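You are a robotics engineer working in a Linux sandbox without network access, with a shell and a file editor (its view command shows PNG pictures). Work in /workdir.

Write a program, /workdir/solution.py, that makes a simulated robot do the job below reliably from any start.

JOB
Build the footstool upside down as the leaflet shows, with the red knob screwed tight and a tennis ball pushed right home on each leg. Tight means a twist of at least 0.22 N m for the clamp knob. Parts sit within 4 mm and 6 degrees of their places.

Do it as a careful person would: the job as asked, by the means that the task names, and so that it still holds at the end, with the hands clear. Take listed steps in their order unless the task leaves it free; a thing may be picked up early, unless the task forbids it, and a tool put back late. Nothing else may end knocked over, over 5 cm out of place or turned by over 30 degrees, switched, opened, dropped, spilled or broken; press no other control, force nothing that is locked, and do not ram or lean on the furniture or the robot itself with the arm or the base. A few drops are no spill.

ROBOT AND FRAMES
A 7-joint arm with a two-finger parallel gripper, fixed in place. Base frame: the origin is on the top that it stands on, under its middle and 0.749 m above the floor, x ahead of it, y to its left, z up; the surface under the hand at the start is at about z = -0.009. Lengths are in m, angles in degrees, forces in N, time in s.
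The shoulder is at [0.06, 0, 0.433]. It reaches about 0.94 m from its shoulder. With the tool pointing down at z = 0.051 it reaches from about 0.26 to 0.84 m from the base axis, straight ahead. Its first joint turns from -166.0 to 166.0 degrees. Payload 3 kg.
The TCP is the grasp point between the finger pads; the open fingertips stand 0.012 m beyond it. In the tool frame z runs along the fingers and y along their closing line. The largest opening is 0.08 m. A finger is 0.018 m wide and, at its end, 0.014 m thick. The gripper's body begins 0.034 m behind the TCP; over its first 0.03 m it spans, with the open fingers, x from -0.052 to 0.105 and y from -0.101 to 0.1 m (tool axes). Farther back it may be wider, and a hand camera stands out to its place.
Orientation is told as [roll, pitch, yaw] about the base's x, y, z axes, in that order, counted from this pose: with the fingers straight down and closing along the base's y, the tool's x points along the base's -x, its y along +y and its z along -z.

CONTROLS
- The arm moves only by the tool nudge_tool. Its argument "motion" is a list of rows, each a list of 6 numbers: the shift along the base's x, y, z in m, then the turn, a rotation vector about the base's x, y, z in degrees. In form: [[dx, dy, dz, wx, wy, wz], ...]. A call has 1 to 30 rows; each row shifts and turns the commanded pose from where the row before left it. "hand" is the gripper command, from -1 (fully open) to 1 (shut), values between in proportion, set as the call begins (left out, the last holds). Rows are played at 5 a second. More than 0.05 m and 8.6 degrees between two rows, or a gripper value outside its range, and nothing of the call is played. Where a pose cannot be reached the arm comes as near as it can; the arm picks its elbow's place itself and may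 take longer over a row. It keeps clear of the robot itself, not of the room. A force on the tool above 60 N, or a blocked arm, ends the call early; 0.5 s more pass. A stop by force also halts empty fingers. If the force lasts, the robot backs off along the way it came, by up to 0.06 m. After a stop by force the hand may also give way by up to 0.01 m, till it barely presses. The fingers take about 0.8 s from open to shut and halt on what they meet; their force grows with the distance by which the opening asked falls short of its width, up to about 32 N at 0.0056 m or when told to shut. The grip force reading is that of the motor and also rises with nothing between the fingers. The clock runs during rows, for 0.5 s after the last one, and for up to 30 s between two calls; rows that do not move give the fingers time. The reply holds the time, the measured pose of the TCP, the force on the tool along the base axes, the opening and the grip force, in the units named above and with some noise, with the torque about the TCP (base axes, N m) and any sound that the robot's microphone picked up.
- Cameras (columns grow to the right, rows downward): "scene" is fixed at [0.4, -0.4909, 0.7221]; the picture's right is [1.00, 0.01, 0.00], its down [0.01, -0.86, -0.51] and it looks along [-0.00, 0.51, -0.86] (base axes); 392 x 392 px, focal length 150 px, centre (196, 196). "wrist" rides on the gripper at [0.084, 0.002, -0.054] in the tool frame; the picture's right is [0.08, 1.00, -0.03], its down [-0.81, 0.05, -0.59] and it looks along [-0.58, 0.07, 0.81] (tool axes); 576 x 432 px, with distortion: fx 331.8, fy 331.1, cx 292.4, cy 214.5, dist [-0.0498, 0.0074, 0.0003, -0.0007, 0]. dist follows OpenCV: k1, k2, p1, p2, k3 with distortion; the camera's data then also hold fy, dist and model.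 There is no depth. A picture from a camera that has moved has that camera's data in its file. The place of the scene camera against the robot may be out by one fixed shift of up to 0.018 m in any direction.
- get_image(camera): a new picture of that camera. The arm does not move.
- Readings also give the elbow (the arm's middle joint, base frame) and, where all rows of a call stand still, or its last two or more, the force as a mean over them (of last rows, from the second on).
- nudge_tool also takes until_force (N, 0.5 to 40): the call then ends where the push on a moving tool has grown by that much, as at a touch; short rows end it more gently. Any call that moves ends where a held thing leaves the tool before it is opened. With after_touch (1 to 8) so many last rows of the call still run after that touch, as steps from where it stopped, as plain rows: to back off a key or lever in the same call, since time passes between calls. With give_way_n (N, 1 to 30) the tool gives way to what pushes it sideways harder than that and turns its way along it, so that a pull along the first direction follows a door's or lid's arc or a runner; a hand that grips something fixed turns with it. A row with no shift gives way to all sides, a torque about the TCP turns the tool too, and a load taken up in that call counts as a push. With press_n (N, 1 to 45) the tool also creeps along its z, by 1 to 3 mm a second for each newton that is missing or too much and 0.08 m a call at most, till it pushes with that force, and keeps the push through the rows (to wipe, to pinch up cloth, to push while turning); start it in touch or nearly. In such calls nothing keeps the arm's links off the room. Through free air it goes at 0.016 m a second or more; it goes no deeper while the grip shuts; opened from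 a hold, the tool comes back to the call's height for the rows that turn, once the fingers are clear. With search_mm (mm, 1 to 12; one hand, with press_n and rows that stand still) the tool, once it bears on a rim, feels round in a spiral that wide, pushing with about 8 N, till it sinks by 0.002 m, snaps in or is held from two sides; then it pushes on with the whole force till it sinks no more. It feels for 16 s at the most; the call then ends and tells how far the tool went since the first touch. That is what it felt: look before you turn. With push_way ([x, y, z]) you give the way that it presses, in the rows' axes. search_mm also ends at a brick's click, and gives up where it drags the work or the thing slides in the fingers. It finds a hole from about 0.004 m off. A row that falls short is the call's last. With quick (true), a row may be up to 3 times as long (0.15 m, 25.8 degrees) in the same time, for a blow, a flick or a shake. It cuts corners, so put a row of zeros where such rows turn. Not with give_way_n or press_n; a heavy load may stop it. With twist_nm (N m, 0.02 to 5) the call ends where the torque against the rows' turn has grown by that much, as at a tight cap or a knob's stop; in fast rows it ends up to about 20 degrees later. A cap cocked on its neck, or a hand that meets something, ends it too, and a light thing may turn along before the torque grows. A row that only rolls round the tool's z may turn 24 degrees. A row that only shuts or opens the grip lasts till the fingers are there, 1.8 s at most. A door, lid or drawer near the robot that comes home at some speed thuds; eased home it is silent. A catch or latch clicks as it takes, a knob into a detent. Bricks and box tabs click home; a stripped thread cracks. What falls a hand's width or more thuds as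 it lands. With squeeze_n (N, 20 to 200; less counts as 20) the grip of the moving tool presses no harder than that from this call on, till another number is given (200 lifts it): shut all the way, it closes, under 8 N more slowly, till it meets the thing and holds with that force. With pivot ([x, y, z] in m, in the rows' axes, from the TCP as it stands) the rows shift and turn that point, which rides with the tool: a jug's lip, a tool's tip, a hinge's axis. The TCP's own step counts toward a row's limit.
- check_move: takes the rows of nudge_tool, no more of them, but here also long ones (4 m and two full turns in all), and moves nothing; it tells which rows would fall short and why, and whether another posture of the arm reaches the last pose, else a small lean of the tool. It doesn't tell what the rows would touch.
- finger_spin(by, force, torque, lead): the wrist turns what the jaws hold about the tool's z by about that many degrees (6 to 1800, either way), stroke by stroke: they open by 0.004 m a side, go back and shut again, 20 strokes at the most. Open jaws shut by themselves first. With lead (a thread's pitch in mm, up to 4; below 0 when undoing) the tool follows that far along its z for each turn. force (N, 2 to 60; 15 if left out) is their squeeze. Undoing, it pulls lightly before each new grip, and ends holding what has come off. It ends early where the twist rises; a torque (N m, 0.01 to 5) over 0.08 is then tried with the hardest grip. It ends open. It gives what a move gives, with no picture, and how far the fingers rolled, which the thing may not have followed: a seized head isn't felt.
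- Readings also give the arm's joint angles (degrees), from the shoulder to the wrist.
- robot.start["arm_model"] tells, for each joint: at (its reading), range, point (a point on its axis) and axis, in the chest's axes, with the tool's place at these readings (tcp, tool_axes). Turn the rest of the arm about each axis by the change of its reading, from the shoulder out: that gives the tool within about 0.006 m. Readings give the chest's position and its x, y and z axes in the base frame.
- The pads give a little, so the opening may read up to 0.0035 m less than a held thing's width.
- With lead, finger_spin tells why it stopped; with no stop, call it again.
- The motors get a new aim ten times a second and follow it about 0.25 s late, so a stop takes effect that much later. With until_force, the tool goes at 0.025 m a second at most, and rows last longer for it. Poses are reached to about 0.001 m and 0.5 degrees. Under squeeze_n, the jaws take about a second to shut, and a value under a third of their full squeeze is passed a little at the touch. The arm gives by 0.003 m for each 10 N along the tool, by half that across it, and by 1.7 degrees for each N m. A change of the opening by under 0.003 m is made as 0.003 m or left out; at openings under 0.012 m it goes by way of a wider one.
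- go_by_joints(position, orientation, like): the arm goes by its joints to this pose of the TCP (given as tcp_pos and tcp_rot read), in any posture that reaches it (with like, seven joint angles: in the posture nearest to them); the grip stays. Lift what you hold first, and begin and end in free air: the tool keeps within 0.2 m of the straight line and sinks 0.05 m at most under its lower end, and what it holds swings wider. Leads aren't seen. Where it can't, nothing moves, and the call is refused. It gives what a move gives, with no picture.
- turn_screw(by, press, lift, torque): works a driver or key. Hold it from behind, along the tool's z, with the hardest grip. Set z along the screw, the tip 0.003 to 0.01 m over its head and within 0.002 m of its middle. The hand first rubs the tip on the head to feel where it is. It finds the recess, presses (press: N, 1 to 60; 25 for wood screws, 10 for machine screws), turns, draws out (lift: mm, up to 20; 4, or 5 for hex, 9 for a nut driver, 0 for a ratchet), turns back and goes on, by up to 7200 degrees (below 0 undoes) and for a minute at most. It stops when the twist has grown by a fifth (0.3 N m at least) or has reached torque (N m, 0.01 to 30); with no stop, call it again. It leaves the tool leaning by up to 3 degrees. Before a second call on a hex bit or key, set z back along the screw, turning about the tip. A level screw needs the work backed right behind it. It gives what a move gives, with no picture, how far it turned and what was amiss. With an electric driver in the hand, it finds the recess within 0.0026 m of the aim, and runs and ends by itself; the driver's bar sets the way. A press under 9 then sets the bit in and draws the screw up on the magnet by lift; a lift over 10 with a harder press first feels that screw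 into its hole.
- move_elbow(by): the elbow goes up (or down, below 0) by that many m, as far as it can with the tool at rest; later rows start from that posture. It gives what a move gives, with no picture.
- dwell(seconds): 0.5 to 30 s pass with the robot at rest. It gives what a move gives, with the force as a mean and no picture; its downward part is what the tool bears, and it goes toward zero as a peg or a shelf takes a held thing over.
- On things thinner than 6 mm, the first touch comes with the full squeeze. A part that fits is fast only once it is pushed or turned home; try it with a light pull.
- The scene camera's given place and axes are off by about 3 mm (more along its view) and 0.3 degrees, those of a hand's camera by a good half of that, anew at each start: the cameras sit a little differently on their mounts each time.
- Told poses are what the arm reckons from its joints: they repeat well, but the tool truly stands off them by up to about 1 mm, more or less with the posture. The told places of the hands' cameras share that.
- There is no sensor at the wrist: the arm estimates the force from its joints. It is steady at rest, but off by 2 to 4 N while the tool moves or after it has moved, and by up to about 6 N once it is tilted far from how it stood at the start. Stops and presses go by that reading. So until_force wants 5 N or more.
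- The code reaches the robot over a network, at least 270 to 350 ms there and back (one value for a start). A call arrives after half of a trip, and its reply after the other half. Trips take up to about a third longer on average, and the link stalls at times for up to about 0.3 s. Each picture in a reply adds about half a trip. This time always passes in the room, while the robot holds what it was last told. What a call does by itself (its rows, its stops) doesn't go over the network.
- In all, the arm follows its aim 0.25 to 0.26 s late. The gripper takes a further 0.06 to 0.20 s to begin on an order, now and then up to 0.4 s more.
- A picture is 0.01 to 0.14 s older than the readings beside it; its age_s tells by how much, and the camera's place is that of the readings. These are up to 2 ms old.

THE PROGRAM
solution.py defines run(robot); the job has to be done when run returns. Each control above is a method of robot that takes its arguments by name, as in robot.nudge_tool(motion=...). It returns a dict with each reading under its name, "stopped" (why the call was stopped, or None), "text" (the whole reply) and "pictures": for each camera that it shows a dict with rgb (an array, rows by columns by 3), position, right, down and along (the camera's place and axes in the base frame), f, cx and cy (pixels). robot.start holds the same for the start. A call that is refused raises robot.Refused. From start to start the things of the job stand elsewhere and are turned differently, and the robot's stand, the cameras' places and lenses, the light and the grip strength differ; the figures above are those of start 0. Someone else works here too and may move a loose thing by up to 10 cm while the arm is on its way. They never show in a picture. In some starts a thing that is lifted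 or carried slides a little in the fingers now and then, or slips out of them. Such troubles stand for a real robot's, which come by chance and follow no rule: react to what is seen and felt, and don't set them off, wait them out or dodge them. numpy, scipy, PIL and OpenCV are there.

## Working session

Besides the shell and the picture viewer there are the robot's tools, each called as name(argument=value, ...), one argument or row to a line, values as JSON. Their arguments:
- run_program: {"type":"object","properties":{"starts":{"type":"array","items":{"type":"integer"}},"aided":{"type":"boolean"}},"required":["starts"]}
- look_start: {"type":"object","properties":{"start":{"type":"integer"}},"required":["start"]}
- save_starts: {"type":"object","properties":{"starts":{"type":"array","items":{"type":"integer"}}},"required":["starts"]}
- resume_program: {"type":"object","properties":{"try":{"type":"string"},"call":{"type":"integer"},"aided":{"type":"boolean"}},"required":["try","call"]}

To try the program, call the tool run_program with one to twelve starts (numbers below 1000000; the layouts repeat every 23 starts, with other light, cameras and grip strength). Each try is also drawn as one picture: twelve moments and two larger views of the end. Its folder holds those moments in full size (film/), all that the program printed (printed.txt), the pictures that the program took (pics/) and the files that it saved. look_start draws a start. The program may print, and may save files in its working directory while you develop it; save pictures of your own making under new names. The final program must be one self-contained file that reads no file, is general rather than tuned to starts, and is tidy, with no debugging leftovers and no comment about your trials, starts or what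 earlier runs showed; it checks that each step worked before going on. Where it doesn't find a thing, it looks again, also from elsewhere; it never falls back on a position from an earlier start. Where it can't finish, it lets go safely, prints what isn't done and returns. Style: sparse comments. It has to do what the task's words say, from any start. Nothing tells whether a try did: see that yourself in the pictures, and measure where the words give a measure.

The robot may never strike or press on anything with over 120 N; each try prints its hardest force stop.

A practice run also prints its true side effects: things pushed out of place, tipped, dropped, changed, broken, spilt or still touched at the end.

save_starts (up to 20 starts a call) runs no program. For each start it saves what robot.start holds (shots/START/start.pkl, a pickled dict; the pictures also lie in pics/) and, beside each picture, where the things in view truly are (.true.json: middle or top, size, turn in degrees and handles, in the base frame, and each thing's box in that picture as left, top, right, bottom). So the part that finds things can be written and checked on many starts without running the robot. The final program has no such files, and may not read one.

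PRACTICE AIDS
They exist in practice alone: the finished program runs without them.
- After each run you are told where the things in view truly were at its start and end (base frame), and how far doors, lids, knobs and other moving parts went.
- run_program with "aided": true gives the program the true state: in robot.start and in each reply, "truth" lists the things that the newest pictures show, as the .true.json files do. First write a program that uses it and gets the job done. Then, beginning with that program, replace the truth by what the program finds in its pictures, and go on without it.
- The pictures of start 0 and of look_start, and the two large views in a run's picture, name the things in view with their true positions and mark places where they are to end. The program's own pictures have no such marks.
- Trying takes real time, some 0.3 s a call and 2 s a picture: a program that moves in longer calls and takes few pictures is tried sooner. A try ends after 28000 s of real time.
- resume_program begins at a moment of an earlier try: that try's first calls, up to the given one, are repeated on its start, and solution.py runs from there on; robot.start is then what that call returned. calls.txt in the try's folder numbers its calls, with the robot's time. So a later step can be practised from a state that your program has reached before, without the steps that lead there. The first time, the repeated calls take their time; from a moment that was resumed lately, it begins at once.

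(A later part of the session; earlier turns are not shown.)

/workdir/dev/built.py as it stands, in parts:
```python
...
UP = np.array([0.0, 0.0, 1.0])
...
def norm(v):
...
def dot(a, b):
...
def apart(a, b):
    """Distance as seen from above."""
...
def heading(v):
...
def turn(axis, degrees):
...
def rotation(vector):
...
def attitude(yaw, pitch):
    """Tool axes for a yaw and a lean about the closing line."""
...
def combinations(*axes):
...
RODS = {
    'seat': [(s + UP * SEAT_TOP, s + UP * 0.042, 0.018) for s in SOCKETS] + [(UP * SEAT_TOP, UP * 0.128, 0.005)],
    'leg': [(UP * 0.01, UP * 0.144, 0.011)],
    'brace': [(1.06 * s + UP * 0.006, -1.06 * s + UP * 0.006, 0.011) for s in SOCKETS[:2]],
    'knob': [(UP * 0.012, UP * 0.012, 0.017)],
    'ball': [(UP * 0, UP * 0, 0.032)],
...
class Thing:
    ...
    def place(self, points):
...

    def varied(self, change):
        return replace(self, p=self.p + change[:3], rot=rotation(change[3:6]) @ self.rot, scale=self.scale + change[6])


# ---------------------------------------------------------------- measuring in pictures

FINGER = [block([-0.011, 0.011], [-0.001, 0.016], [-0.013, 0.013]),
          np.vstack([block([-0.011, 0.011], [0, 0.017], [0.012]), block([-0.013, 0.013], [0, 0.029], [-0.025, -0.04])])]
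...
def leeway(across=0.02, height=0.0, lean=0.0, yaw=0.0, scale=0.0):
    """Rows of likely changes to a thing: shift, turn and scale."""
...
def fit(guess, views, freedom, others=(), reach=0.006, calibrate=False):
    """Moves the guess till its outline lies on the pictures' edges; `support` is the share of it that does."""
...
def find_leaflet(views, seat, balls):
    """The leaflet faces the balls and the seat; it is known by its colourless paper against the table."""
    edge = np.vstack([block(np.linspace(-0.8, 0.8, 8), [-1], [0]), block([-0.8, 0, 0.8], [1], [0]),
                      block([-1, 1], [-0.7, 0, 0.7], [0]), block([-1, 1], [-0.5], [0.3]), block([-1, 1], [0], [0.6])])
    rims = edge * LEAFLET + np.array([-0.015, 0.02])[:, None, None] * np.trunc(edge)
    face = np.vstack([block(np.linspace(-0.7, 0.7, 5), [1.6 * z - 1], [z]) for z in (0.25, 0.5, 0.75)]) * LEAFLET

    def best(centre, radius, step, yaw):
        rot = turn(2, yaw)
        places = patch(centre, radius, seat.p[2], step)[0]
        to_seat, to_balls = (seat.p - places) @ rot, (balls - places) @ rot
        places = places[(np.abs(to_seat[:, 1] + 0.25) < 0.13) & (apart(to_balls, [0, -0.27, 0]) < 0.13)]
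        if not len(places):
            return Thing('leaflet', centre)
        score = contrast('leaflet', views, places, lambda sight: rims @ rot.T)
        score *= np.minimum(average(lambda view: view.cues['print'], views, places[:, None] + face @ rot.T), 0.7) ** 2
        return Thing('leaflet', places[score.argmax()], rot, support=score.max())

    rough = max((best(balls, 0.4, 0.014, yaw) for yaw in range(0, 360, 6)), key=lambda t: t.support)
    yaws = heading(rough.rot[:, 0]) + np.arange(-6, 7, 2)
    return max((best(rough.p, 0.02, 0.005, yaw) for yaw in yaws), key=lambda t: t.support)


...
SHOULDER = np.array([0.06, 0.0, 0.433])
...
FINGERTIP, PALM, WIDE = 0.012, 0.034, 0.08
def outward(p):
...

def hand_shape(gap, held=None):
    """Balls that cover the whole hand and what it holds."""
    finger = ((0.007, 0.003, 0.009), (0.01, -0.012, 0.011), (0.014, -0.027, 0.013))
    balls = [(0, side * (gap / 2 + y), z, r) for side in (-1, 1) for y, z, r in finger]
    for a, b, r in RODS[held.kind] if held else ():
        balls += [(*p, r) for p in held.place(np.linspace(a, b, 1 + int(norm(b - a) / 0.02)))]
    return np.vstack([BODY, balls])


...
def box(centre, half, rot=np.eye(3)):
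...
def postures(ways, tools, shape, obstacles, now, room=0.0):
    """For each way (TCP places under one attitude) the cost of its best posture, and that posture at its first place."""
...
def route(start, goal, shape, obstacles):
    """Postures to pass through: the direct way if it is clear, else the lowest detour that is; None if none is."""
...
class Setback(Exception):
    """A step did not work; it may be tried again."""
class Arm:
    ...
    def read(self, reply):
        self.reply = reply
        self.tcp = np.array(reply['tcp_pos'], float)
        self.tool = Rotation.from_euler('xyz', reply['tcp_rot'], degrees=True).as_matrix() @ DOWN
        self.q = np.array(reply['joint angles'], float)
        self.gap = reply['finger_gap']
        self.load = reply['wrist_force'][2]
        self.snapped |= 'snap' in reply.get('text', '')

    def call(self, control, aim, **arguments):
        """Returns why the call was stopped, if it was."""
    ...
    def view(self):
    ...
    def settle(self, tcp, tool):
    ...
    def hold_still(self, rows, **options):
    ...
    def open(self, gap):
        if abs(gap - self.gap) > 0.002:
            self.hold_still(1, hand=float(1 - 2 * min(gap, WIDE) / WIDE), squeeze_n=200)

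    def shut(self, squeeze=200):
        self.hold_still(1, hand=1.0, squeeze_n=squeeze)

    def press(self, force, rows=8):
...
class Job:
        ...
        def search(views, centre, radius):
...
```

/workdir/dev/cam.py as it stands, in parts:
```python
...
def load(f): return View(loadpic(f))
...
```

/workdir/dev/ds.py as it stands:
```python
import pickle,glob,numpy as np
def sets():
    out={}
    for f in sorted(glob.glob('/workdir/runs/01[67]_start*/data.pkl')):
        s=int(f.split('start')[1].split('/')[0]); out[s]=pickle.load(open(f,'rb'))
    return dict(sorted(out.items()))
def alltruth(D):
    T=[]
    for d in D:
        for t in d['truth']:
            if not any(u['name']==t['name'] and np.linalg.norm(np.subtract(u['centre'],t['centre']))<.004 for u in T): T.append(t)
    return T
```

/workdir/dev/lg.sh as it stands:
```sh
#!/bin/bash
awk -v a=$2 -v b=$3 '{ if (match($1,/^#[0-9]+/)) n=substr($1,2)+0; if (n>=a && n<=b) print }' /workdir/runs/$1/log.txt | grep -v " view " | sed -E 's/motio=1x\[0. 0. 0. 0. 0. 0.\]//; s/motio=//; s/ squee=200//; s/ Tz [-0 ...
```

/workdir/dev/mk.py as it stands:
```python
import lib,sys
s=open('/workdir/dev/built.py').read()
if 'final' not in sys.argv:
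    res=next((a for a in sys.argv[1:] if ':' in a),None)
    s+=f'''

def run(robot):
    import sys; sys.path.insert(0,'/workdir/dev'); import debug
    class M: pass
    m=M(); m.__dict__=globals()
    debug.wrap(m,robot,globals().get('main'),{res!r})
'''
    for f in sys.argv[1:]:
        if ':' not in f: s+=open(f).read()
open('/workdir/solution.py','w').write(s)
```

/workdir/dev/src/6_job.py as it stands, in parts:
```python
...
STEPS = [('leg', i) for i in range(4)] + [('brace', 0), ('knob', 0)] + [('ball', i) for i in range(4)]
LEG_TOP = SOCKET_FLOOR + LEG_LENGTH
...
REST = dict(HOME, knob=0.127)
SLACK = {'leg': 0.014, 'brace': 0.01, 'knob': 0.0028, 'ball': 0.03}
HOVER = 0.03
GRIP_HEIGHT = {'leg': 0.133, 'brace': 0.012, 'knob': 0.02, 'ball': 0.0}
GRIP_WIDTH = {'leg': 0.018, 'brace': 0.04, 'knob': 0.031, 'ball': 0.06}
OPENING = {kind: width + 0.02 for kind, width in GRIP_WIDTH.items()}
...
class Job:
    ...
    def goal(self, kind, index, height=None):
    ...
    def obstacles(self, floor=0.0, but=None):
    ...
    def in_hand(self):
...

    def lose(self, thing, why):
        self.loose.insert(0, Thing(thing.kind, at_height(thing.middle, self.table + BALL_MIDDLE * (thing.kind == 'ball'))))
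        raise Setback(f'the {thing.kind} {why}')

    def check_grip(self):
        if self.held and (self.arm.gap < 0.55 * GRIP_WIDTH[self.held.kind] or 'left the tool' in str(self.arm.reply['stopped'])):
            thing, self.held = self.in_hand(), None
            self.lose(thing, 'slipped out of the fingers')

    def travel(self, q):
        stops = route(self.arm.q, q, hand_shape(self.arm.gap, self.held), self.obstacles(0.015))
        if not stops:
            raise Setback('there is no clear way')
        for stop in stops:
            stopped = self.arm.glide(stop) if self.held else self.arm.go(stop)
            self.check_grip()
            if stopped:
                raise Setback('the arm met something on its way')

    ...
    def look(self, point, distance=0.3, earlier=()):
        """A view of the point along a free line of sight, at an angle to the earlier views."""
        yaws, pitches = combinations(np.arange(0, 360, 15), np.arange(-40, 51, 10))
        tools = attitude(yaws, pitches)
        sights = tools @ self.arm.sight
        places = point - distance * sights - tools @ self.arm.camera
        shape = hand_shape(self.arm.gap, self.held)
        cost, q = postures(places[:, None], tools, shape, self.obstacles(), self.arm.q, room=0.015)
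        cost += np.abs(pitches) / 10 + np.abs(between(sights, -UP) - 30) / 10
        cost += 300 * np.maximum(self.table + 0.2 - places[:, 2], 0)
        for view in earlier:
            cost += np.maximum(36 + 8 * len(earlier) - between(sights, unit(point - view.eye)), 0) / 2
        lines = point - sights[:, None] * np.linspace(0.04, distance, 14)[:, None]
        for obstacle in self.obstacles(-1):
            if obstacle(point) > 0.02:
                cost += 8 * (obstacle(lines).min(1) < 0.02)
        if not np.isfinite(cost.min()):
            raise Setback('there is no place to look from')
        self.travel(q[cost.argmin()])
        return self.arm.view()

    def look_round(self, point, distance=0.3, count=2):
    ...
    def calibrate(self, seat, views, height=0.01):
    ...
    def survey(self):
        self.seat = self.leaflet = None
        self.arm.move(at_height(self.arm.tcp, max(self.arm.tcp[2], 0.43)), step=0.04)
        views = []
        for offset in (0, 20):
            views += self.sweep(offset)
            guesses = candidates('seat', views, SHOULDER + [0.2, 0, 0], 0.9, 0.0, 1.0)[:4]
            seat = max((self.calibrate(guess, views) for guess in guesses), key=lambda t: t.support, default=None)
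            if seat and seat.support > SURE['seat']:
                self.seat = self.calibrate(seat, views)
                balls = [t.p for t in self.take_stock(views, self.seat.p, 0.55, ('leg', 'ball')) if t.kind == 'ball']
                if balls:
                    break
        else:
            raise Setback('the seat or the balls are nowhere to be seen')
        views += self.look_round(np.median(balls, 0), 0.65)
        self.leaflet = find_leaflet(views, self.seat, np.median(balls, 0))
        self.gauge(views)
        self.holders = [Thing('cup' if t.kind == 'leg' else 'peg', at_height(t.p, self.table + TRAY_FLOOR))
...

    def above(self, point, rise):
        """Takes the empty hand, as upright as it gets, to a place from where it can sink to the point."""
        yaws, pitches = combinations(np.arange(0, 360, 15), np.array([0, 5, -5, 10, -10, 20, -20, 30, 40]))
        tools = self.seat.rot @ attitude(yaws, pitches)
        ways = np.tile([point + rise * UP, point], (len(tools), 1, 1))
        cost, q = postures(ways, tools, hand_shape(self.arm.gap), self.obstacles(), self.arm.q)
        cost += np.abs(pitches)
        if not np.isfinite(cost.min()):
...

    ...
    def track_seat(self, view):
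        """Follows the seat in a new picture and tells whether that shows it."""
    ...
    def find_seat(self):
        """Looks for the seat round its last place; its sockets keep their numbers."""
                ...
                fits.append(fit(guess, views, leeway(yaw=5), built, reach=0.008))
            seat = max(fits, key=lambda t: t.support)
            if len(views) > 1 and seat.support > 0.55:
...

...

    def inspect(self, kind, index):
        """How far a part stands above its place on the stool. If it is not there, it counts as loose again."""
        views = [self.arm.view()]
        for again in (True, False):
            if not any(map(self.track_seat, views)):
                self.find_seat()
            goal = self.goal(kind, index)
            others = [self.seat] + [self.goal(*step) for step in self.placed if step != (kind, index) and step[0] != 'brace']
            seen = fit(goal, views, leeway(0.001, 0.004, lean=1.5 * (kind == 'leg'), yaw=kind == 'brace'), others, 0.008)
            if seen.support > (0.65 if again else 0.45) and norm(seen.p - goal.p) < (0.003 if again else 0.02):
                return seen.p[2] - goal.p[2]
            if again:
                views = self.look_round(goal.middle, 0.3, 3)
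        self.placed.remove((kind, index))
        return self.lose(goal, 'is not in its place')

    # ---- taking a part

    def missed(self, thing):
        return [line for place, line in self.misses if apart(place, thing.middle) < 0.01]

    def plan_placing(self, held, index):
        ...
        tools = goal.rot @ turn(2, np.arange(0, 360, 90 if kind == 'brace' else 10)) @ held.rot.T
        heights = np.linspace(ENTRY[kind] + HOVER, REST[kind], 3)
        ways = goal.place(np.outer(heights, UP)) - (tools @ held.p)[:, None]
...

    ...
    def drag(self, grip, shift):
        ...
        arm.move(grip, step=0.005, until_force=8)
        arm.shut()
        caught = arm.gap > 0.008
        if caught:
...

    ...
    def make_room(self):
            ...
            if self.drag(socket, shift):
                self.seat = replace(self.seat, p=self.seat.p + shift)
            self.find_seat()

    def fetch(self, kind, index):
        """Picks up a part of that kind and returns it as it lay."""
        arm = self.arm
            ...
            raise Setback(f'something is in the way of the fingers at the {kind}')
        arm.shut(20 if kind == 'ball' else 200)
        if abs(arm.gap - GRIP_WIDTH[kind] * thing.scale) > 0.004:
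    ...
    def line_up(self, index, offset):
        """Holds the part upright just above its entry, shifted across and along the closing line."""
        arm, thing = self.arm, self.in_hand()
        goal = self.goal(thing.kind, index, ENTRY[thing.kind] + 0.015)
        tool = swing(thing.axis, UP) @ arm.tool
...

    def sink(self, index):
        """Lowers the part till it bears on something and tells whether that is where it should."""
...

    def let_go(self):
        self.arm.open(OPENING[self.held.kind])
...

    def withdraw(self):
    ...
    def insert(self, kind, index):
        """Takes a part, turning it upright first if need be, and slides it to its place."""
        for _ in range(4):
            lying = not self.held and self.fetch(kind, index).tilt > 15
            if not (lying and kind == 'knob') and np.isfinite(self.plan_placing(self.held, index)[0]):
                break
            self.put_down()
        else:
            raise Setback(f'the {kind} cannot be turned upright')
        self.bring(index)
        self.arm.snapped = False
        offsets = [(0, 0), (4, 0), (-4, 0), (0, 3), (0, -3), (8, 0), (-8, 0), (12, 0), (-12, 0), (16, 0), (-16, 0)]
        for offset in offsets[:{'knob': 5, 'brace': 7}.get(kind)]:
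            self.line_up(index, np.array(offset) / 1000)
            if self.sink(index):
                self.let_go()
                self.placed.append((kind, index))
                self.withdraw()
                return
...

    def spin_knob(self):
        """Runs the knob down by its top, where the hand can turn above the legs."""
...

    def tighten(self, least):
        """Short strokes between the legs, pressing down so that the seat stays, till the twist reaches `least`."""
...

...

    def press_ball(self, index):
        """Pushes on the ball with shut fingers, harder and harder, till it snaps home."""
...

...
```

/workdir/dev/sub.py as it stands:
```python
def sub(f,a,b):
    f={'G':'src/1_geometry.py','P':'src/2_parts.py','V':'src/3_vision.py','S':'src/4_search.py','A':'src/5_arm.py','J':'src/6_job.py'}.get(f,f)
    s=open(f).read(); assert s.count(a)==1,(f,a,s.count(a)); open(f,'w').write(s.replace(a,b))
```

```bash
cd /workdir/dev
./lg.sh 031_start32 168 172 150; ./lg.sh 031_start32 190 200 150| grep -E "SEAT|HELD|go_by"; ./lg.sh 031_start32 217 228 170; echo;  ./lg.sh 031_start29 165 170 170; echo; ./lg.sh 031_start25 602 609 170; echo; ./lg.sh 031_start31 244 248 170
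```

```text
 #168 nudge 1x[-0.2 -0.4 0.7 ] -> [129.9 -269.6 71.5] [0.2 -12. 74.7] F [-0.4 -0.3 0.4] gap 59.5 
 #169 nudge 16x[3.5 12.6 -61.6 ] until=8 -> [132.2 -258.4 14.5] [0.1 -12. 74.7] F [-1.1 0.1 1.2] gap 59.5 row 16: 
 #170 nudge hand=1.0 -> [132.2 -258.4 14.6] [0.1 -12. 74.6] F [-1. -0.2 1.2] gap 42.0 
 #171 nudge 7x[0. 0. 65. ] -> [132.1 -257.9 79.5] [0.1 -12. 74.6] F [-0.9 0.7 -1.3] gap 41.9 
 GOT brace [132.9 -257.7 -0.2] s0.96 tool [15.3 -0.5 63.8] tilt 0.0/0
PUTDOWN brace
 #172 nudge 10x[-0.2 -0. 80.2 -0.1 0.1 -0.1] -> [133. -258.1 159.3] [0. -11.9 74.6] F [-0.6 -0.6 0.2] gap 41.9 
 #197 go_by [18 -14 -28 169 -28 35 -205] -> [350.6 -42.9 221.5] [-0.2 -12.1 -139.3] F [-1.7 0. -1.3] gap 41.8 
 SEAT True seat [350.3 -42.9 -3.7] s1.00 tool [0.2 0.1 -0.5] tilt 0.0/0
 HELD brace [350.4 -43. 206.8] s0.97 tool [1.8 0.2 0.2] tilt 0.2/0
 #217 nudge 7x[54.4 -58. 87.2 0.1 -0.1 -9.5] -> [386.1 -348. 398.7] [0. 0.1 48.6] F [-0.8 -0.2 0.8] gap 31.4 
 #218 nudge 12x[56.3 145.1 -116.8 16.4 2.8 -21.7] -> [442. -202.6 281.7] [14. -7.6 25.7] F [-0.4 -0.5 1.7] gap 31.4 
 #219 nudge 11x[-20.8 105.6 -80.6 2.2 13.5 -22.4] -> [421. -96.8 201.5] [19.1 4.6 2.5] F [-0.9 -1. 2. ] gap 31.4 
 #220 go_by [25 6 -44 152 33 40 -49] -> [421.2 -98. 201.5] [19.3 4.3 2.5] F [-0.1 -0.5 1. ] gap 31.4 
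 #221 nudge 13x[-70.9 54.2 -20.6 -24.3 5.1 -50.5] -> [350.4 -42.7 180.9] [0.1 0.2 -51. ] F [-0.6 0.6 0.9] gap 31.4 
 SEAT True seat [350.1 -42.4 -3.7] s0.98 tool [0.4 0.5 -0.4] tilt 0.0/0
 HELD knob [350.3 -42.5 160.8] s1.00 tool [0.2 0.5 -0. ] tilt 0.1/0
 #223 nudge 1x[-0.2 0.7 -15.2 0. -0. 0.5] -> [350.3 -42.9 166.2] [-0.1 0.2 -51. ] F [-1.3 0.8 1.5] gap 31.4 
 #224 nudge 12x[0. 0. -28.7 ] until=8 -> [348.5 -42.1 145.4] [0.1 0.1 -51. ] F [-16.8 3.9 23.4] gap 31.4 row 10: 
 LETGO knob [348.4 -41.9 125.3] s1.00 tool [0.6 1. 0.5] tilt 0.1/0
 #225 nudge hand=-0.275 -> [349.7 -42.1 145. ] [0. 0.2 -51. ] F [-1.2 0.4 1.1] gap 41.4 row 1: passed its limit at 101 N (the reading 
 #226 nudge 6x[0. 0. 101.3 ] -> [347.5 -41.6 246.5] [0. 0.3 -51. ] F [-0.2 0.1 0.4] gap 32.2 
 SEAT True seat [346.8 -41.6 -3.7] s0.94 tool [0.4 0.1 -0.4] tilt 0.0/0
 #228 go_by [82 33 -77 160 54 69 -44] -> [281.7 16.9 166.5] [19.6 33.1 -0.2] F [-2. 0. 1.4] gap 32.2 

 #165 nudge hand=-0.275 -> [112.4 300. 197.9] [0. -19.8 -60.1] F [1.7 -0.2 -1.6] gap 50.9 
 #166 go_by [63 24 -2 159 41 18 -189] -> [207. 220.9 74.7] [-0.1 -20.2 -151.4] F [-0.8 2.2 0.9] gap 50.9 
 #168 nudge 15x[-18. -9.9 -56.2 ] until=8 -> [188.3 209.8 18.9] [-0.1 -20.2 -151.3] F [-0.1 0.7 -0.8] gap 50.9 
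 #169 nudge hand=1.0 -> [188.7 210.8 20.9] [0. -20.2 -151.3] F [-0.3 -0.4 0.1] gap 30.1 row 1: passed its limit at 60 N (the readings 
 #170 nudge 7x[0. 0. 65. ] -> [188.8 210.5 85.6] [-0.1 -20.2 -151.3] F [-1.1 0.6 0.1] gap 30.1 
 GOT knob [188.7 210.7 -0.8] s1.00 tool [24.3 0.3 60.6] tilt 0.0/5

 #602 nudge 4x[0. 0.1 68.5 ] -> [266.4 -188.2 245.3] [-0.1 10.3 -44.8] F [2.3 1.1 0.6] gap 80.0 
 SEAT True seat [336.5 -129.9 -4.6] s1.00 tool [0.3 -0.2 0.4] tilt 0.0/0
 INSPECT ball 2 -0.2
 #604 nudge hand=1.0 -> [266.6 -188.4 245.4] [-0.1 10.3 -44.8] F [2.5 1.2 0.4] gap 0.0 
 #605 go_by [-85 -37 53 171 44 48 -8] -> [266.3 -187.4 257.7] [0. 5.1 -65.7] F [1.5 0.5 3.4] gap 0.0 
 #606 nudge 1x[-1.4 3.1 -0.1 0.1 0. -0.1] -> [264.1 -184.9 257.7] [0. 5.2 -65.7] F [1.4 1. 0.3] gap 0.0 
 #607 nudge 16x[0. 0. -63.5 ] until=8 -> [264.9 -184.9 198.2] [0. 5.2 -65.7] F [0.5 -0.5 4.7] gap 0.0 row 16: 
 #608 nudge 3x[0. 0. -6. ] -> [265.3 -185.6 197.3] [-0.1 4.9 -65.7] F [-1.6 -0.6 1.9] gap 0.4 row 3: passed its limit at 73 N (the readings ['snap']
 #609 nudge 3x[0. 0. 48.1 ] -> [265.5 -184.4 245. ] [-0.2 4.7 -65.6] F [1.1 0. 1.2] gap 0.0 

 #244 nudge 7x[-0. -0. -120. ] -> [202. -348.4 222.9] [0. 0.1 72.3] F [1.9 1.3 -1.4] gap 41.4 
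 SEAT True seat [202.5 -348.6 -3.1] s1.00 tool [0.7 0.3 0.5] tilt 0.0/0
 HELD brace [201.9 -348.7 209.7] s0.98 tool [0.6 -0.1 -5.4] tilt 0.2/0
 #246 nudge 1x[0.3 0.1 -15.4 ] -> [202.7 -348.1 207.5] [0. 0.1 72.4] F [1.6 1.7 -0.8] gap 41.4 
 #247 nudge 30x[0. 0. -97.8 ] until=8 -> [203.2 -348.3 186. ] [0. 0. 72.4] F [1.5 0. 0.1] gap 10.9 row 7: the held thing left the tool; the comm 
PRINT Setback: the brace slipped out of the fingers.
 #248 nudge 3x[0. 0. 60. ] -> [202.6 -348. 245.8] [0. 0.1 72.4] F [0.9 1.4 -1.3] gap 0.0 
STEP brace 0 at #248 cpu 86
```

```bash
cd /workdir/dev; cat > t20.py <<'E'
import lib,pickle,glob,numpy as np
import built as B
np.set_printoptions(precision=3,suppress=True)
seen=set()
for f in sorted(glob.glob('/workdir/runs/0[23]*/data.pkl'))[::-1]:
    D=pickle.load(open(f,'rb'))
    s=int(f.split('start')[1].split('/')[0])
    if not isinstance(D,dict) or s in seen or 'views' not in D: continue
    T={}
    for v in D['views'][:16]:
        for t in v['truth']: T.setdefault(t['name'],t)
    if 'footstool seat' not in T or 'footstool leaflet' not in T: continue
    seen.add(s)
    S=T['footstool seat']; p=np.array(S['centre']); r=B.apart(p,B.SHOULDER)
    if r>.36: continue
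    R=S['size'][0]/2
    def gap(t,q): return B.box(np.array(t['centre']),np.array([t['size'][0]/2,t['size'][1]/2,1]),B.turn(2,t['yaw']))(q)-R
    out=f'{s} ({s%23}) r {r:.3f}'
    for n in ('footstool leaflet','brace tray','tennis ball tray'):
        if n in T: out+=f" | {n[-7:]} {gap(T[n],p)*1e3:.0f}: "+' '.join(f"{gap(T[n],p+.045*B.turn(2,a)@B.outward(p))*1e3:.0f}" for a in(-30,-15,0,15))
    print(out)
E
python3 t20.py
```

```text
30 (7) r 0.289 | leaflet 31: 6 -3 -10 -14 | ce tray 43: 31 43 55 66 | ll tray 51: 54 42 31 21
32 (9) r 0.273 | leaflet 41: 5 -1 -4 -3 | ce tray 32: 21 32 44 55 | ll tray 42: 43 32 21 11
25 (2) r 0.284 | leaflet 51: 26 16 9 6 | ce tray 38: 23 34 46 57 | ll tray 49: 57 45 34 23
24 (1) r 0.281 | leaflet 36: -1 -7 -9 -8 | ce tray 99: 96 108 119 129 | ll tray 26: 30 18 7 -3
20 (20) r 0.287 | leaflet 46: 12 5 1 2 | ce tray 83: 76 88 99 110 | ll tray 44: 46 34 23 13
7 (7) r 0.292 | leaflet 27: 1 -8 -15 -18 | ce tray 47: 36 48 59 70 | ll tray 46: 49 37 26 16
15 (15) r 0.281 | leaflet 33: 5 -4 -10 -12 | ce tray 59: 56 68 79 89 | ll tray 49: 59 48 36 25
0 (0) r 0.283 | leaflet 48: 20 11 5 3 | ce tray 66: 52 64 75 86 | ll tray 64: 73 61 50 39
9 (9) r 0.273 | leaflet 41: 5 -1 -4 -3 | ce tray 32: 21 32 44 55 | ll tray 42: 43 32 21 11
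2 (2) r 0.284 | leaflet 51: 26 16 9 6 | ce tray 38: 23 34 46 57 | ll tray 49: 57 45 34 23
14 (14) r 0.277 | leaflet 39: 6 -2 -5 -5 | ce tray 88: 94 105 116 124 | ll tray 50: 56 44 33 23
1 (1) r 0.281 | leaflet 36: -1 -7 -9 -8 | ce tray 99: 96 108 119 129 | ll tray 26: 30 18 7 -3
```

```bash
cd /workdir/dev; python3 - <<'E'
import re,glob,numpy as np
for f in sorted(glob.glob('/workdir/runs/031*/log.txt')+glob.glob('/workdir/runs/024_start1/log.txt')+glob.glob('/workdir/runs/025_start10/log.txt')):
    L=[l for l in open(f) if l.startswith('  #') and 'view' not in l]
    tz=lambda l: float(re.search(r'Tz (\S+)',l)[1])
    st=[bool(re.search(r'1x\[ 0.  0.  0.  0.  0. -2.\]',l)) for l in L]
    a=[tz(L[i+1]) for i in range(len(L)-3) if st[i] and not st[i+1]]
    b=[tz(L[i+2]) for i in range(len(L)-3) if st[i] and not st[i+1]]
    c=[tz(l) for l,s in zip(L,st) if s and 'gap 0.' in l]
    if len(a)>3: print(f[14:-8],len(a),'open %.2f %.2f back %.2f %.2f'%(np.mean(a),np.std(a),np.mean(b),np.std(b)), c and 'empty %.2f %.2f ac %.2f'%(np.mean(c),np.std(c),np.corrcoef(c[1:],c[:-1])[0,1]))
E
for k in leg brace knob ball; do echo $k $(cat ../runs/031*/log.txt ../runs/028*/log.txt| grep "INSPECT $k" | awk '{print $4}' | sort -n | awk '{a[NR]=$1} END{print NR": "a[1],a[2],a[3],"..",a[int(NR/2)],"..",a[NR-4],a[NR-3],a[NR-2],a[NR-1],a[NR]}'); done
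```

```text
024_start1 21 open 0.26 0.07 back 0.25 0.07 empty 0.25 0.07 ac 0.88
025_start10 17 open -0.07 0.06 back -0.05 0.08 empty 0.01 0.07 ac 0.55
031_start25 5 open 0.11 0.08 back 0.02 0.14 []
031_start26 9 open 0.24 0.08 back 0.17 0.07 []
031_start27 4 open 0.02 0.12 back -0.03 0.09 []
031_start30 8 open 0.09 0.05 back 0.08 0.06 []
031_start32 12 open -0.11 0.05 back -0.15 0.08 []
031_start33 7 open 0.11 0.10 back 0.08 0.07 []
leg 45: -0.7 -0.7 -0.7 .. 0.0 .. 0.4 0.5 0.6 0.7 0.7
brace 10: -2.7 -2.7 -2.1 .. -1.8 .. -1.7 -1.5 -1.5 -1.2 -0.5
knob 24: -0.8 -0.4 -0.1 .. 0.4 .. 7.4 8.1 8.5 8.7 8.9
ball 80: -2.5 -2.4 -2.1 .. -1.1 .. 0.2 0.4 0.4 0.4 0.6
```

```bash
cd /workdir/dev; python3 - <<'E'
from sub import sub
sub('A','''        if abs(gap - self.gap) > 0.002:
            self.hold_still(1, hand=float(1 - 2 * min(gap, WIDE) / WIDE), squeeze_n=200)

    def shut(self, squeeze=200):
        self.hold_still(1, hand=1.0, squeeze_n=squeeze)
''','''        for _ in range(4):
            if abs(gap - self.gap) < 0.002 or not self.hold_still(1, hand=float(1 - 2 * gap / WIDE), squeeze_n=200):
                return

    def shut(self, squeeze):
        return self.hold_still(1, hand=1.0, squeeze_n=squeeze)
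''')
sub('J','''SLACK = {'leg': 0.014, 'brace': 0.01, 'knob': 0.0028, 'ball': 0.03}
HOVER = 0.03
GRIP_HEIGHT = {'leg': 0.133,''','''SLACK = {'leg': 0.022, 'brace': 0.012, 'knob': 0.0028, 'ball': 0.043}
HOVER = {'leg': 0.05, 'brace': 0.03, 'knob': 0.03, 'ball': 0.03}
SQUEEZE = {'leg': 36, 'brace': 36, 'knob': 24, 'ball': 20}
GRIP_HEIGHT = {'leg': 0.128,''')
sub('J','ENTRY[kind] + HOVER,','ENTRY[kind] + HOVER[kind],')
sub('J','ENTRY[thing.kind] + 0.015)','ENTRY[thing.kind] + HOVER[thing.kind] - 0.015)')
sub('J',"arm.shut(20 if kind == 'ball' else 200)","arm.shut(SQUEEZE[kind])")
sub('J','''        arm.shut()
        caught''','''        arm.shut(20)
        caught''')
sub('J','''        arm.shut()
        if between''','''        arm.shut(20)
        if between''')
sub('J','''            thing, self.held = self.in_hand(), None
            self.lose(thing, 'slipped out of the fingers')
''','''            thing, self.held = self.in_hand(), None
            step = STEPS[len(self.done)]
            if apart(thing.p, self.goal(*step).p) > 0.015:
                self.lose(thing, 'slipped out of the fingers')
            self.placed.append(step)
            raise Setback(f'the {thing.kind} slipped out of the fingers above its place')
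''')
sub('J','''        stops = route(self.arm.q, q, hand_shape(self.arm.gap, self.held), self.obstacles(0.015))
''','''        stops = route(self.arm.q, q, self.shape(), self.obstacles(0.015))
''')
sub('J','''        shape = hand_shape(self.arm.gap, self.held)
        cost, q = postures(places[:, None], tools, shape, self.obstacles(), self.arm.q, room=0.015)''','''        cost, q = postures(places[:, None], tools, self.shape(), self.obstacles(), self.arm.q, room=0.015)''')
sub('J','''    def lose(self''','''    def shape(self):
        """The hand as it is now, with room for a held leg to slide down."""
        held = [self.held] if self.held else []
        return hand_shape(self.arm.gap, *held, *[replace(t, p=t.p - 0.02 * t.axis) for t in held if t.kind == 'leg'])

    def lose(self''')
sub('A','''def hand_shape(gap, held=None):''','''def hand_shape(gap, *held):''')
sub('A','''    for a, b, r in RODS[held.kind] if held else ():
        balls += [(*p, r) for p in held.place(np.linspace(a, b, 1 + int(norm(b - a) / 0.02)))]
''','''    for thing in held:
        for a, b, r in RODS[thing.kind]:
            balls += [(*p, r) for p in thing.place(np.linspace(a, b, 1 + int(norm(b - a) / 0.02)))]
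''')
sub('J','''    def above(self, point, rise):
        """Takes the empty hand, as upright as it gets, to a place from where it can sink to the point."""
        yaws, pitches = combinations(np.arange(0, 360, 15), np.array([0, 5, -5, 10, -10, 20, -20, 30, 40]))''','''    def above(self, point, rise, yaws=range(0, 360, 15)):
        """Takes the empty hand, as upright as it gets, to a place from where it can sink to the point."""
        yaws, pitches = combinations(yaws, [0, 5, -5, 10, -10, 20, -20, 30, 40])''')
sub('J','''        cost, q = postures(ways, tools, hand_shape(self.arm.gap), self.obstacles(), self.arm.q)
        cost += np.abs(pitches)''','''        cost, q = postures(ways, tools, self.shape(), self.obstacles(), self.arm.q)
        cost += np.abs(pitches)''')
a=open('src/6_job.py').read()
i,j=a.index('    def tighten('),a.index('    def press_ball(')
a=a[:i]+'''    def tighten(self, squeeze, least):
        """Short strokes between the legs, till two of them have taken a twist of `least`."""
        arm, firm = self.arm, 0
        yaw = 90 * round((heading(outward(self.seat.p) @ self.seat.rot) + 45) / 90) + 12
        self.above(self.seat.place(UP * (LEG_TOP - PALM + 0.01)), 0.03, [yaw])
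        for _ in range(7):
            arm.settle(self.goal('knob', 0).place(UP * GRIP_HEIGHT['knob']), self.seat.rot @ attitude(yaw, 0))
            firm += self.stroke(squeeze) > least
            if firm == 2 or not self.track_seat(arm.view()):
                break
        self.withdraw()
        return firm == 2

    def stroke(self, squeeze):
        """Turns the knob a little, pressing down so that the seat stays, and returns the twist that this took."""
        arm, twists, idle = self.arm, [], self.arm.twist
        stopped = arm.shut(squeeze)
        while not stopped and len(twists) < 8 and abs(arm.gap - GRIP_WIDTH['knob']) < 0.005:
            stopped = arm.call('nudge_tool', arm.aim, motion=[[0, 0, 0, 0, 0, -3]], press_n=8)
            twists.append(arm.twist)
        arm.open(OPENING['knob'])
        if len(twists) < 8:
            raise Setback('the fingers have no steady hold on the knob')
        return np.mean(twists[1:]) - (idle + arm.twist) / 2

    def screw_knob(self):
        """A hard grip on the stiff stool makes the arm shudder, so the squeeze grows only as needed."""
        for squeeze, least in ((30, 0.32), (34, 0.3), (38, 0.27), (38, 0.24)):
            self.spin_knob()
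            if self.inspect('knob', 0) < 0.004 and self.tighten(squeeze, least):
                return
        raise Setback('the knob does not get tight')

'''+a[j:]
open('src/6_job.py','w').write(a)
sub('A','''        self.load = reply['wrist_force'][2]
''','''        self.load, self.twist = reply['wrist_force'][2], reply['wrist_torque'][2]
''')
E
grep -n "hand_shape" src/*.py
```

```text
src/5_arm.py:79:def hand_shape(gap, *held):
src/6_job.py:64:        return hand_shape(self.arm.gap, *held, *[replace(t, p=t.p - 0.02 * t.axis) for t in held if t.kind == 'leg'])
src/6_job.py:184:            if clearance(q, hand_shape(WIDE), self.obstacles()) > 0.01:
src/6_job.py:266:        cost, q = postures(ways, tools, hand_shape(OPENING[kind]), self.obstacles(), self.arm.q)
src/6_job.py:296:            cost, q = postures(ways, tools, hand_shape(OPENING[kind]), self.obstacles(-0.02, thing), self.arm.q)
src/6_job.py:396:        cost, q = postures(ways, tools, hand_shape(OPENING[held.kind], held), self.obstacles(-0.02), arm.q)
```

```bash
cd /workdir/dev; python3 - <<'E'
from sub import sub
a=open('src/6_job.py').read()
i,j=a.index('    def inspect('),a.index('    # ---- taking a part')
a=a[:i]+'''    def inspect(self, kind, index):
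        """How far a part stands above its place on the stool. If it is not there, it counts as loose again."""
        for thorough in (False, True):
            views = self.look_round(self.goal(kind, index).middle, 0.3, 3) if thorough else [self.arm.view()]
            if not any(map(self.track_seat, views)):
                self.find_seat()
            goal = self.goal(kind, index)
            others = [self.seat] + [self.goal(*step) for step in self.placed if step not in ((kind, index), ('brace', 0))]
            freedom = leeway(0.001, 0.004, lean=1.5 * (kind == 'leg'), yaw=kind == 'brace')
            guesses = [replace(goal, p=goal.p + rise * UP) for rise in np.arange(0, PROUD[kind], 0.012)]
            seen = best(fit(guess, views, freedom, others, 0.008) for guess in (guesses if thorough else guesses[:1]))
            rise = seen.p[2] - goal.p[2]
            sure = seen.support > 0.45 if thorough else seen.support > 0.65 and apart(seen.p, goal.p) < 0.003
            if sure and -0.005 < rise < PROUD[kind]:
                return rise
        self.placed.remove((kind, index))
        return self.lose(goal, 'is not in its place')

'''+a[j:]
open('src/6_job.py','w').write(a)
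sub('J','''HOVER = {''','''PROUD = {'leg': 0.004, 'brace': 0.006, 'knob': 0.013, 'ball': 0.05}
HOVER = {''')
sub('J','''    def let_go(self):''','''    def sound(self, index):
        """Feels how far the held leg has slid down, by standing it beside its socket."""
        arm, floor = self.arm, self.goal('leg', index).p[2]
        self.line_up(index, (0, np.copysign(0.034, dot(self.seat.p - arm.tcp, arm.tool[:, 1]))))
        arm.rise(floor - self.in_hand().p[2], step=0.0025, until_force=6)
        self.check_grip()
        self.held.p += (floor - self.in_hand().p[2]) * UP @ arm.tool

    def let_go(self):''')
sub('J','''        offsets = [(0, 0), (4, 0), (-4, 0), (0, 3), (0, -3), (8, 0), (-8, 0), (12, 0), (-12, 0), (16, 0), (-16, 0)]
        for offset in offsets[:{'knob': 5, 'brace': 7}.get(kind)]:
            self.line_up(index, np.array(offset) / 1000)
            if self.sink(index):
''','''        offsets = [(0, 0), (4, 0), (-4, 0), (0, 3), (0, -3), (8, 0), (-8, 0), (12, 0), (-12, 0), (16, 0), (-16, 0)]
        for count, offset in enumerate({'leg': offsets[:1] + offsets, 'knob': offsets[:5]}.get(kind, offsets[:7])):
            if (kind, count) == ('leg', 1):
                self.sound(index)
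            self.line_up(index, np.array(offset) / 1000)
            if self.sink(index):
''')
sub('P','''    def varied(self, change):
        return replace(self, p=self.p + change[:3], rot=rotation(change[3:6]) @ self.rot, scale=self.scale + change[6])
''','''    def varied(self, change):
        return replace(self, p=self.p + change[:3], rot=rotation(change[3:6]) @ self.rot, scale=self.scale + change[6])


def best(things):
    return max(things, key=lambda thing: thing.support, default=None)
''')
sub('S','def best(centre','def likeliest(centre')
sub('S','''    rough = max((best(balls, 0.4, 0.014, yaw) for yaw in range(0, 360, 6)), key=lambda t: t.support)
    yaws = heading(rough.rot[:, 0]) + np.arange(-6, 7, 2)
    return max((best(rough.p, 0.02, 0.005, yaw) for yaw in yaws), key=lambda t: t.support)''','''    rough = best(likeliest(balls, 0.4, 0.014, yaw) for yaw in range(0, 360, 6))
    return best(likeliest(rough.p, 0.02, 0.005, heading(rough.rot[:, 0]) + yaw) for yaw in range(-6, 7, 2))''')
sub('J','max((self.calibrate(guess, views) for guess in guesses), key=lambda t: t.support, default=None)','best(self.calibrate(guess, views) for guess in guesses)')
sub('J','max(fits, key=lambda t: t.support)','best(fits)')
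sub('J','''                self.seat = replace(self.seat, p=self.seat.p + shift)
            self.find_seat()
''','''                self.seat = replace(self.seat, p=self.seat.p + shift)
            self.find_seat()
            if apart(self.seat.p, SHOULDER) < 0.305:
                raise Setback('the seat is still too near')
''')
E
python3 mk.py; ./lg.sh 031_start25 470 480 150 | grep -v FOUND;  ./lg.sh 031_start25 490 523 150 | grep -v -E "FOUND (leg|knob)|go_by"
```

```text
 #470 nudge 2x[0. 0. 15.4 ] -> [274.3 -46.5 226.3] [0.2 29.7 -10.5] F [2.3 0.9 -1.4] gap 63.6 
 #471 nudge 1x[16.2 -2.9 0.1 -0. 0.2 0. ] -> [291.6 -49.3 226.2] [0.1 30.3 -10.5] F [1.5 0.8 -1.1] gap 63.6 
PUTDOWN ball
 #472 nudge 5x[1.1 0.1 79.9 0.1 0.4 -0. ] -> [292.3 -49.7 306.6] [0. 30.6 -10.7] F [2.6 0. -0.8] gap 63.6 
 #473 nudge 12x[15.1 -166.7 -75.6 -6.4 3.3 3.8] -> [306.8 -215.8 230.8] [-8.1 32. -11.2] F [2. -0.3 -0.8] gap 63.6 
 #474 nudge 12x[-45.2 -113.6 -121.4 6.8 -2.6 6.5] -> [262.3 -329.1 109.5] [0. 30.2 -0.3] F [2.6 -0.2 0.3] gap 63.6 
 #475 go_by [-65 26 11 140 -45 43 -13] -> [261.9 -329.8 109.4] [0. 29.8 0. ] F [1.8 -0.4 -1. ] gap 63.6 
 #476 nudge 2x[0. 0. -25. ] -> [261.9 -329.5 84.2] [0. 29.8 0. ] F [2.5 0.3 0.7] gap 63.6 
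 #477 nudge 24x[0. 0. -58. ] until=6 -> [261.8 -330.6 36.2] [0. 29.8 0. ] F [1.1 0.9 2.2] gap 63.6 row 22: 
 LETGO ball [260.9 -330.6 33.1] s1.00 tool [2.5 0.4 -0.2] tilt 0.1/37
 #478 nudge hand=-1.0 -> [260.9 -329.7 36.2] [0. 29.8 0. ] F [1.1 0.8 1.6] gap 79.6 
 #479 nudge 5x[24.7 1. 41.5 ] -> [286.4 -328.5 77.6] [-0.1 29.8 0. ] F [1.8 -0.1 -0.1] gap 79.6 
PRINT Setback: the ball did not go on.
 #480 nudge 3x[23.4 1.2 55.1 ] -> [309.4 -327.3 133.3] [-0.1 29.8 0. ] F [2.5 0.3 0.1] gap 79.6 
STEP ball 1 at #480 cpu 91
 FOUND ball [256.6 -325.5 31.5] s0.98 tool [-0.6 -0.5 0.4] tilt 32.0/32
 #493 nudge 21x[0.1 0.1 -80.4 ] until=8 -> [256.8 -325.5 33.7] [0. -0.1 -178.7] F [0.2 1.4 1.2] gap 79.6 
 #494 nudge hand=1.0 squee=20 -> [256.6 -325.5 33.8] [0. 0. -178.7] F [0.2 1.4 1.3] gap 61.2 
 #495 nudge 7x[0. 0. 65. ] -> [256.7 -324.8 98.9] [0. 0.1 -178.7] F [1.6 0.1 -1.5] gap 56.9 
 GOT ball [256.8 -325.4 31.1] s0.95 tool [2.3 0.2 43.8] tilt 32.0/31
 #496 nudge 8x[50.9 -3.5 102.2 1. -12.2 -0.7] -> [306. -326. 182.8] [-1.6 11.7 -179.7] F [0.6 1.5 1.2] gap 32.0 row 7: the held thing left the tool; t
PRINT Setback: the ball slipped out of the fingers.
 #497 nudge 4x[-9.4 -1.3 59.2 ] -> [296.5 -327.1 241.9] [-1.5 11.8 -179.8] F [0.5 0.9 -1.1] gap 0.0 
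STEP ball 1 at #497 cpu 100
 #498 nudge hand=-1.0 -> [296.6 -327.3 241.8] [-1.5 11.8 -179.7] F [0.6 0.9 -1.3] gap 79.6 
 FOUND ball [605.1 -239.9 26.8] s0.89 tool [-0.1 1.2 -0.7] tilt 44.1/137
 FOUND ball [605.2 -239.6 26.8] s0.91 tool [0. 1. 1.2] tilt 136.8/137
 #518 nudge 1x[0.2 -0.2 0.4 ] -> [588.8 -277.1 97.7] [-0.2 -30. 66.5] F [0.7 -0.5 0.1] gap 79.6 
 #519 nudge 21x[16.1 36.7 -69.5 ] until=8 -> [605.8 -241.8 28.5] [-0.2 -30. 66.5] F [0.9 0.3 1.9] gap 79.6 
 #520 nudge hand=1.0 squee=20 -> [605.7 -242.1 28.5] [-0.2 -30. 66.5] F [1.1 0.2 2.1] gap 61.6 
 #521 nudge 7x[0. 0. 65. ] -> [605.2 -241.3 94. ] [-0.2 -30. 66.5] F [-0.5 0.4 -0.8] gap 61.6 
 GOT ball [605.5 -239.6 26.9] s0.91 tool [34.2 1.1 56.5] tilt 136.8/136
PRINT Setback: there is no clear way.
 #522 nudge 8x[-0.5 0.8 151.9 ] -> [604.7 -240.9 246.1] [-0.2 -30. 66.5] F [1. 0.5 -0.6] gap 61.6 
STEP ball 1 at #522 cpu 115
 #523 nudge 8x[-22.5 -20.8 28.6 -3.2 13. -0.2] -> [582.7 -261.3 274.2] [11.4 -21.5 61. ] F [0.3 0.1 0.9] gap 61.6 
```

```bash
cd /workdir/dev; cat > gp.py <<'E'
import re,glob,sys,numpy as np
from collections import defaultdict
R=defaultdict(list)
for f in sorted(sum((glob.glob(f'/workdir/runs/{p}*/log.txt') for p in sys.argv[1:]),[])):
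    L=[l for l in open(f)]
    g=lambda l: float(re.search(r'gap (\S+)',l)[1])
    for i,l in enumerate(L):
        if l.startswith(' GOT'):
            k=l.split()[1]; d=g(L[i-1])-g(L[i-2]); R[k].append(d)
            if abs(d)>.5: print(f[14:-8],k,L[i-1].split()[0],g(L[i-2]),[g(x) for x in L[i-1:i+7] if 'gap' in x])
        if 'left the tool' in l: print('  slip',f[14:-8],l.split()[0],'at lift' if '65.' in l[:60] else 'later',g(L[i-1]) if 'gap' in L[i-1] else '')
print({k:len(v) for k,v in R.items()})
E
python3 gp.py 024 025 028 031
```

```text
  slip 025_start10 #141 later 
  slip 025_start8 #107 at lift 18.6
  slip 031_start24 #150 later 42.5
031_start25 ball #495 61.2 [56.9, 32.0, 0.0, 79.6, 79.6]
  slip 031_start25 #496 later 
  slip 031_start30 #91 at lift 18.8
031_start31 leg #74 18.2 [17.6, 17.6, 17.6, 17.6, 17.6, 17.6]
  slip 031_start31 #247 later 41.4
  slip 031_start32 #95 at lift 18.4
031_start34 leg #72 18.5 [17.6, 17.6, 17.6, 17.6, 17.6]
031_start34 leg #195 18.8 [17.9, 17.9, 17.9, 17.9]
{'leg': 50, 'brace': 13, 'knob': 12, 'ball': 42}
```

```bash
cd /workdir/dev; python3 - <<'E'
from sub import sub
sub('J','''        arm.rise(0.065, step=0.01)
        self.check_grip()
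        return fine
''','''        self.lift()
        return fine

    def lift(self):
        """Lifts the gripped part. If the jaws close up meanwhile it is sliding out, and is set back at once."""
        arm, gap = self.arm, self.arm.gap
        arm.rise(0.065, step=0.01)
        self.check_grip()
        if arm.gap < 0.97 * gap:
            arm.rise(-0.065, step=0.005, until_force=6)
            thing = self.in_hand()
            self.let_go()
            self.lose(thing, 'was sliding out of the fingers')
''')
E
cat > x5.py <<'E'


_fetch = Job.fetch
def fetch(self, kind, index):
    r = _fetch(self, kind, index)
    if (kind, index) == ('leg', 2) and self.arm.robot.start['tcp_pos'][0] * 1e4 % 2 < 1.5:
        self.held.p += 0.028 * self.held.axis
    return r
Job.fetch = fetch
E
python3 mk.py x5.py
```

```text
(no output)
```

run_program(
  starts=[30],
  aided=true,
)

```text
start 30: the program ran to its end; ended at 983 s after 375 calls; force stops 0; side effects: none; picture: runs/035_start30/film.png
truly, at the start (base frame, m): footstool leg middle [0.618, 0.115, 0.074], turned -165.0 degrees; footstool leg middle [0.218, -0.381, 0.074], turned 106.0 degrees; footstool leg middle [0.567, 0.069, 0.074], turned 112.0 degrees; footstool leg middle [0.176, -0.436, 0.074], turned 125.0 degrees; cross brace middle [0.1, -0.298, 0.003], turned -37.0 degrees; tennis ball middle [0.547, 0.164, 0.025], turned 126.0 degrees; tennis ball middle [0.473, 0.097, 0.025], turned -100.0 degrees; tennis ball middle [0.48, 0.238, 0.025], turned 80.0 degrees; tennis ball middle [0.406, 0.171, 0.025], turned -43.0 degrees; clamp knob middle [0.244, -0.328, 0.006], turned -169.0 degrees; tennis ball tray middle [0.5, 0.142, 0.005], turned -138.0 degrees; footstool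 leaflet middle [0.699, -0.02, 0.12], turned -131.0 degrees
truly, at the end (base frame, m): footstool leg middle [0.446, -0.135, 0.094], turned 136.0 degrees; footstool leg middle [0.335, -0.201, 0.094], turned 104.0 degrees; cross brace middle [0.358, -0.113, 0.107], turned 30.0 degrees; tennis ball middle [0.446, -0.135, 0.148], turned 87.0 degrees; tennis ball middle [0.269, -0.09, 0.148], turned -152.0 degrees; tennis ball middle [0.335, -0.201, 0.148], turned 1.0 degrees; tennis ball middle [0.38, -0.024, 0.148], turned -98.0 degrees; clamp knob middle [0.357, -0.113, 0.126], turned -76.0 degrees; footstool seat middle [0.357, -0.113, 0.059], turned -150.0 degrees; footstool leaflet middle [0.699, -0.02, 0.12], turned -131.0 degrees; tennis ball tray middle [0.5, 0.142, 0.005], turned -138.0 degrees; brace tray middle [0.138, -0.321, 0.005], turned -127.0 degrees
```

```bash
cd /workdir/dev; python3 ev.py 035; python3 kn2.py 035
```

```text
== 035_start30 #54 findseat; #90 got leg tilt 0.5/0 pitch 31; #119 stuck; #216 go_by_joints was refused: it found no way there; nothing moved.; #222 findseat; #262 TIGHT True [0.35, 0.61]; #301 got ball tilt 0.0/0 pitch 30; #374 The footstool is built.
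035_start30 spin! spin!
```

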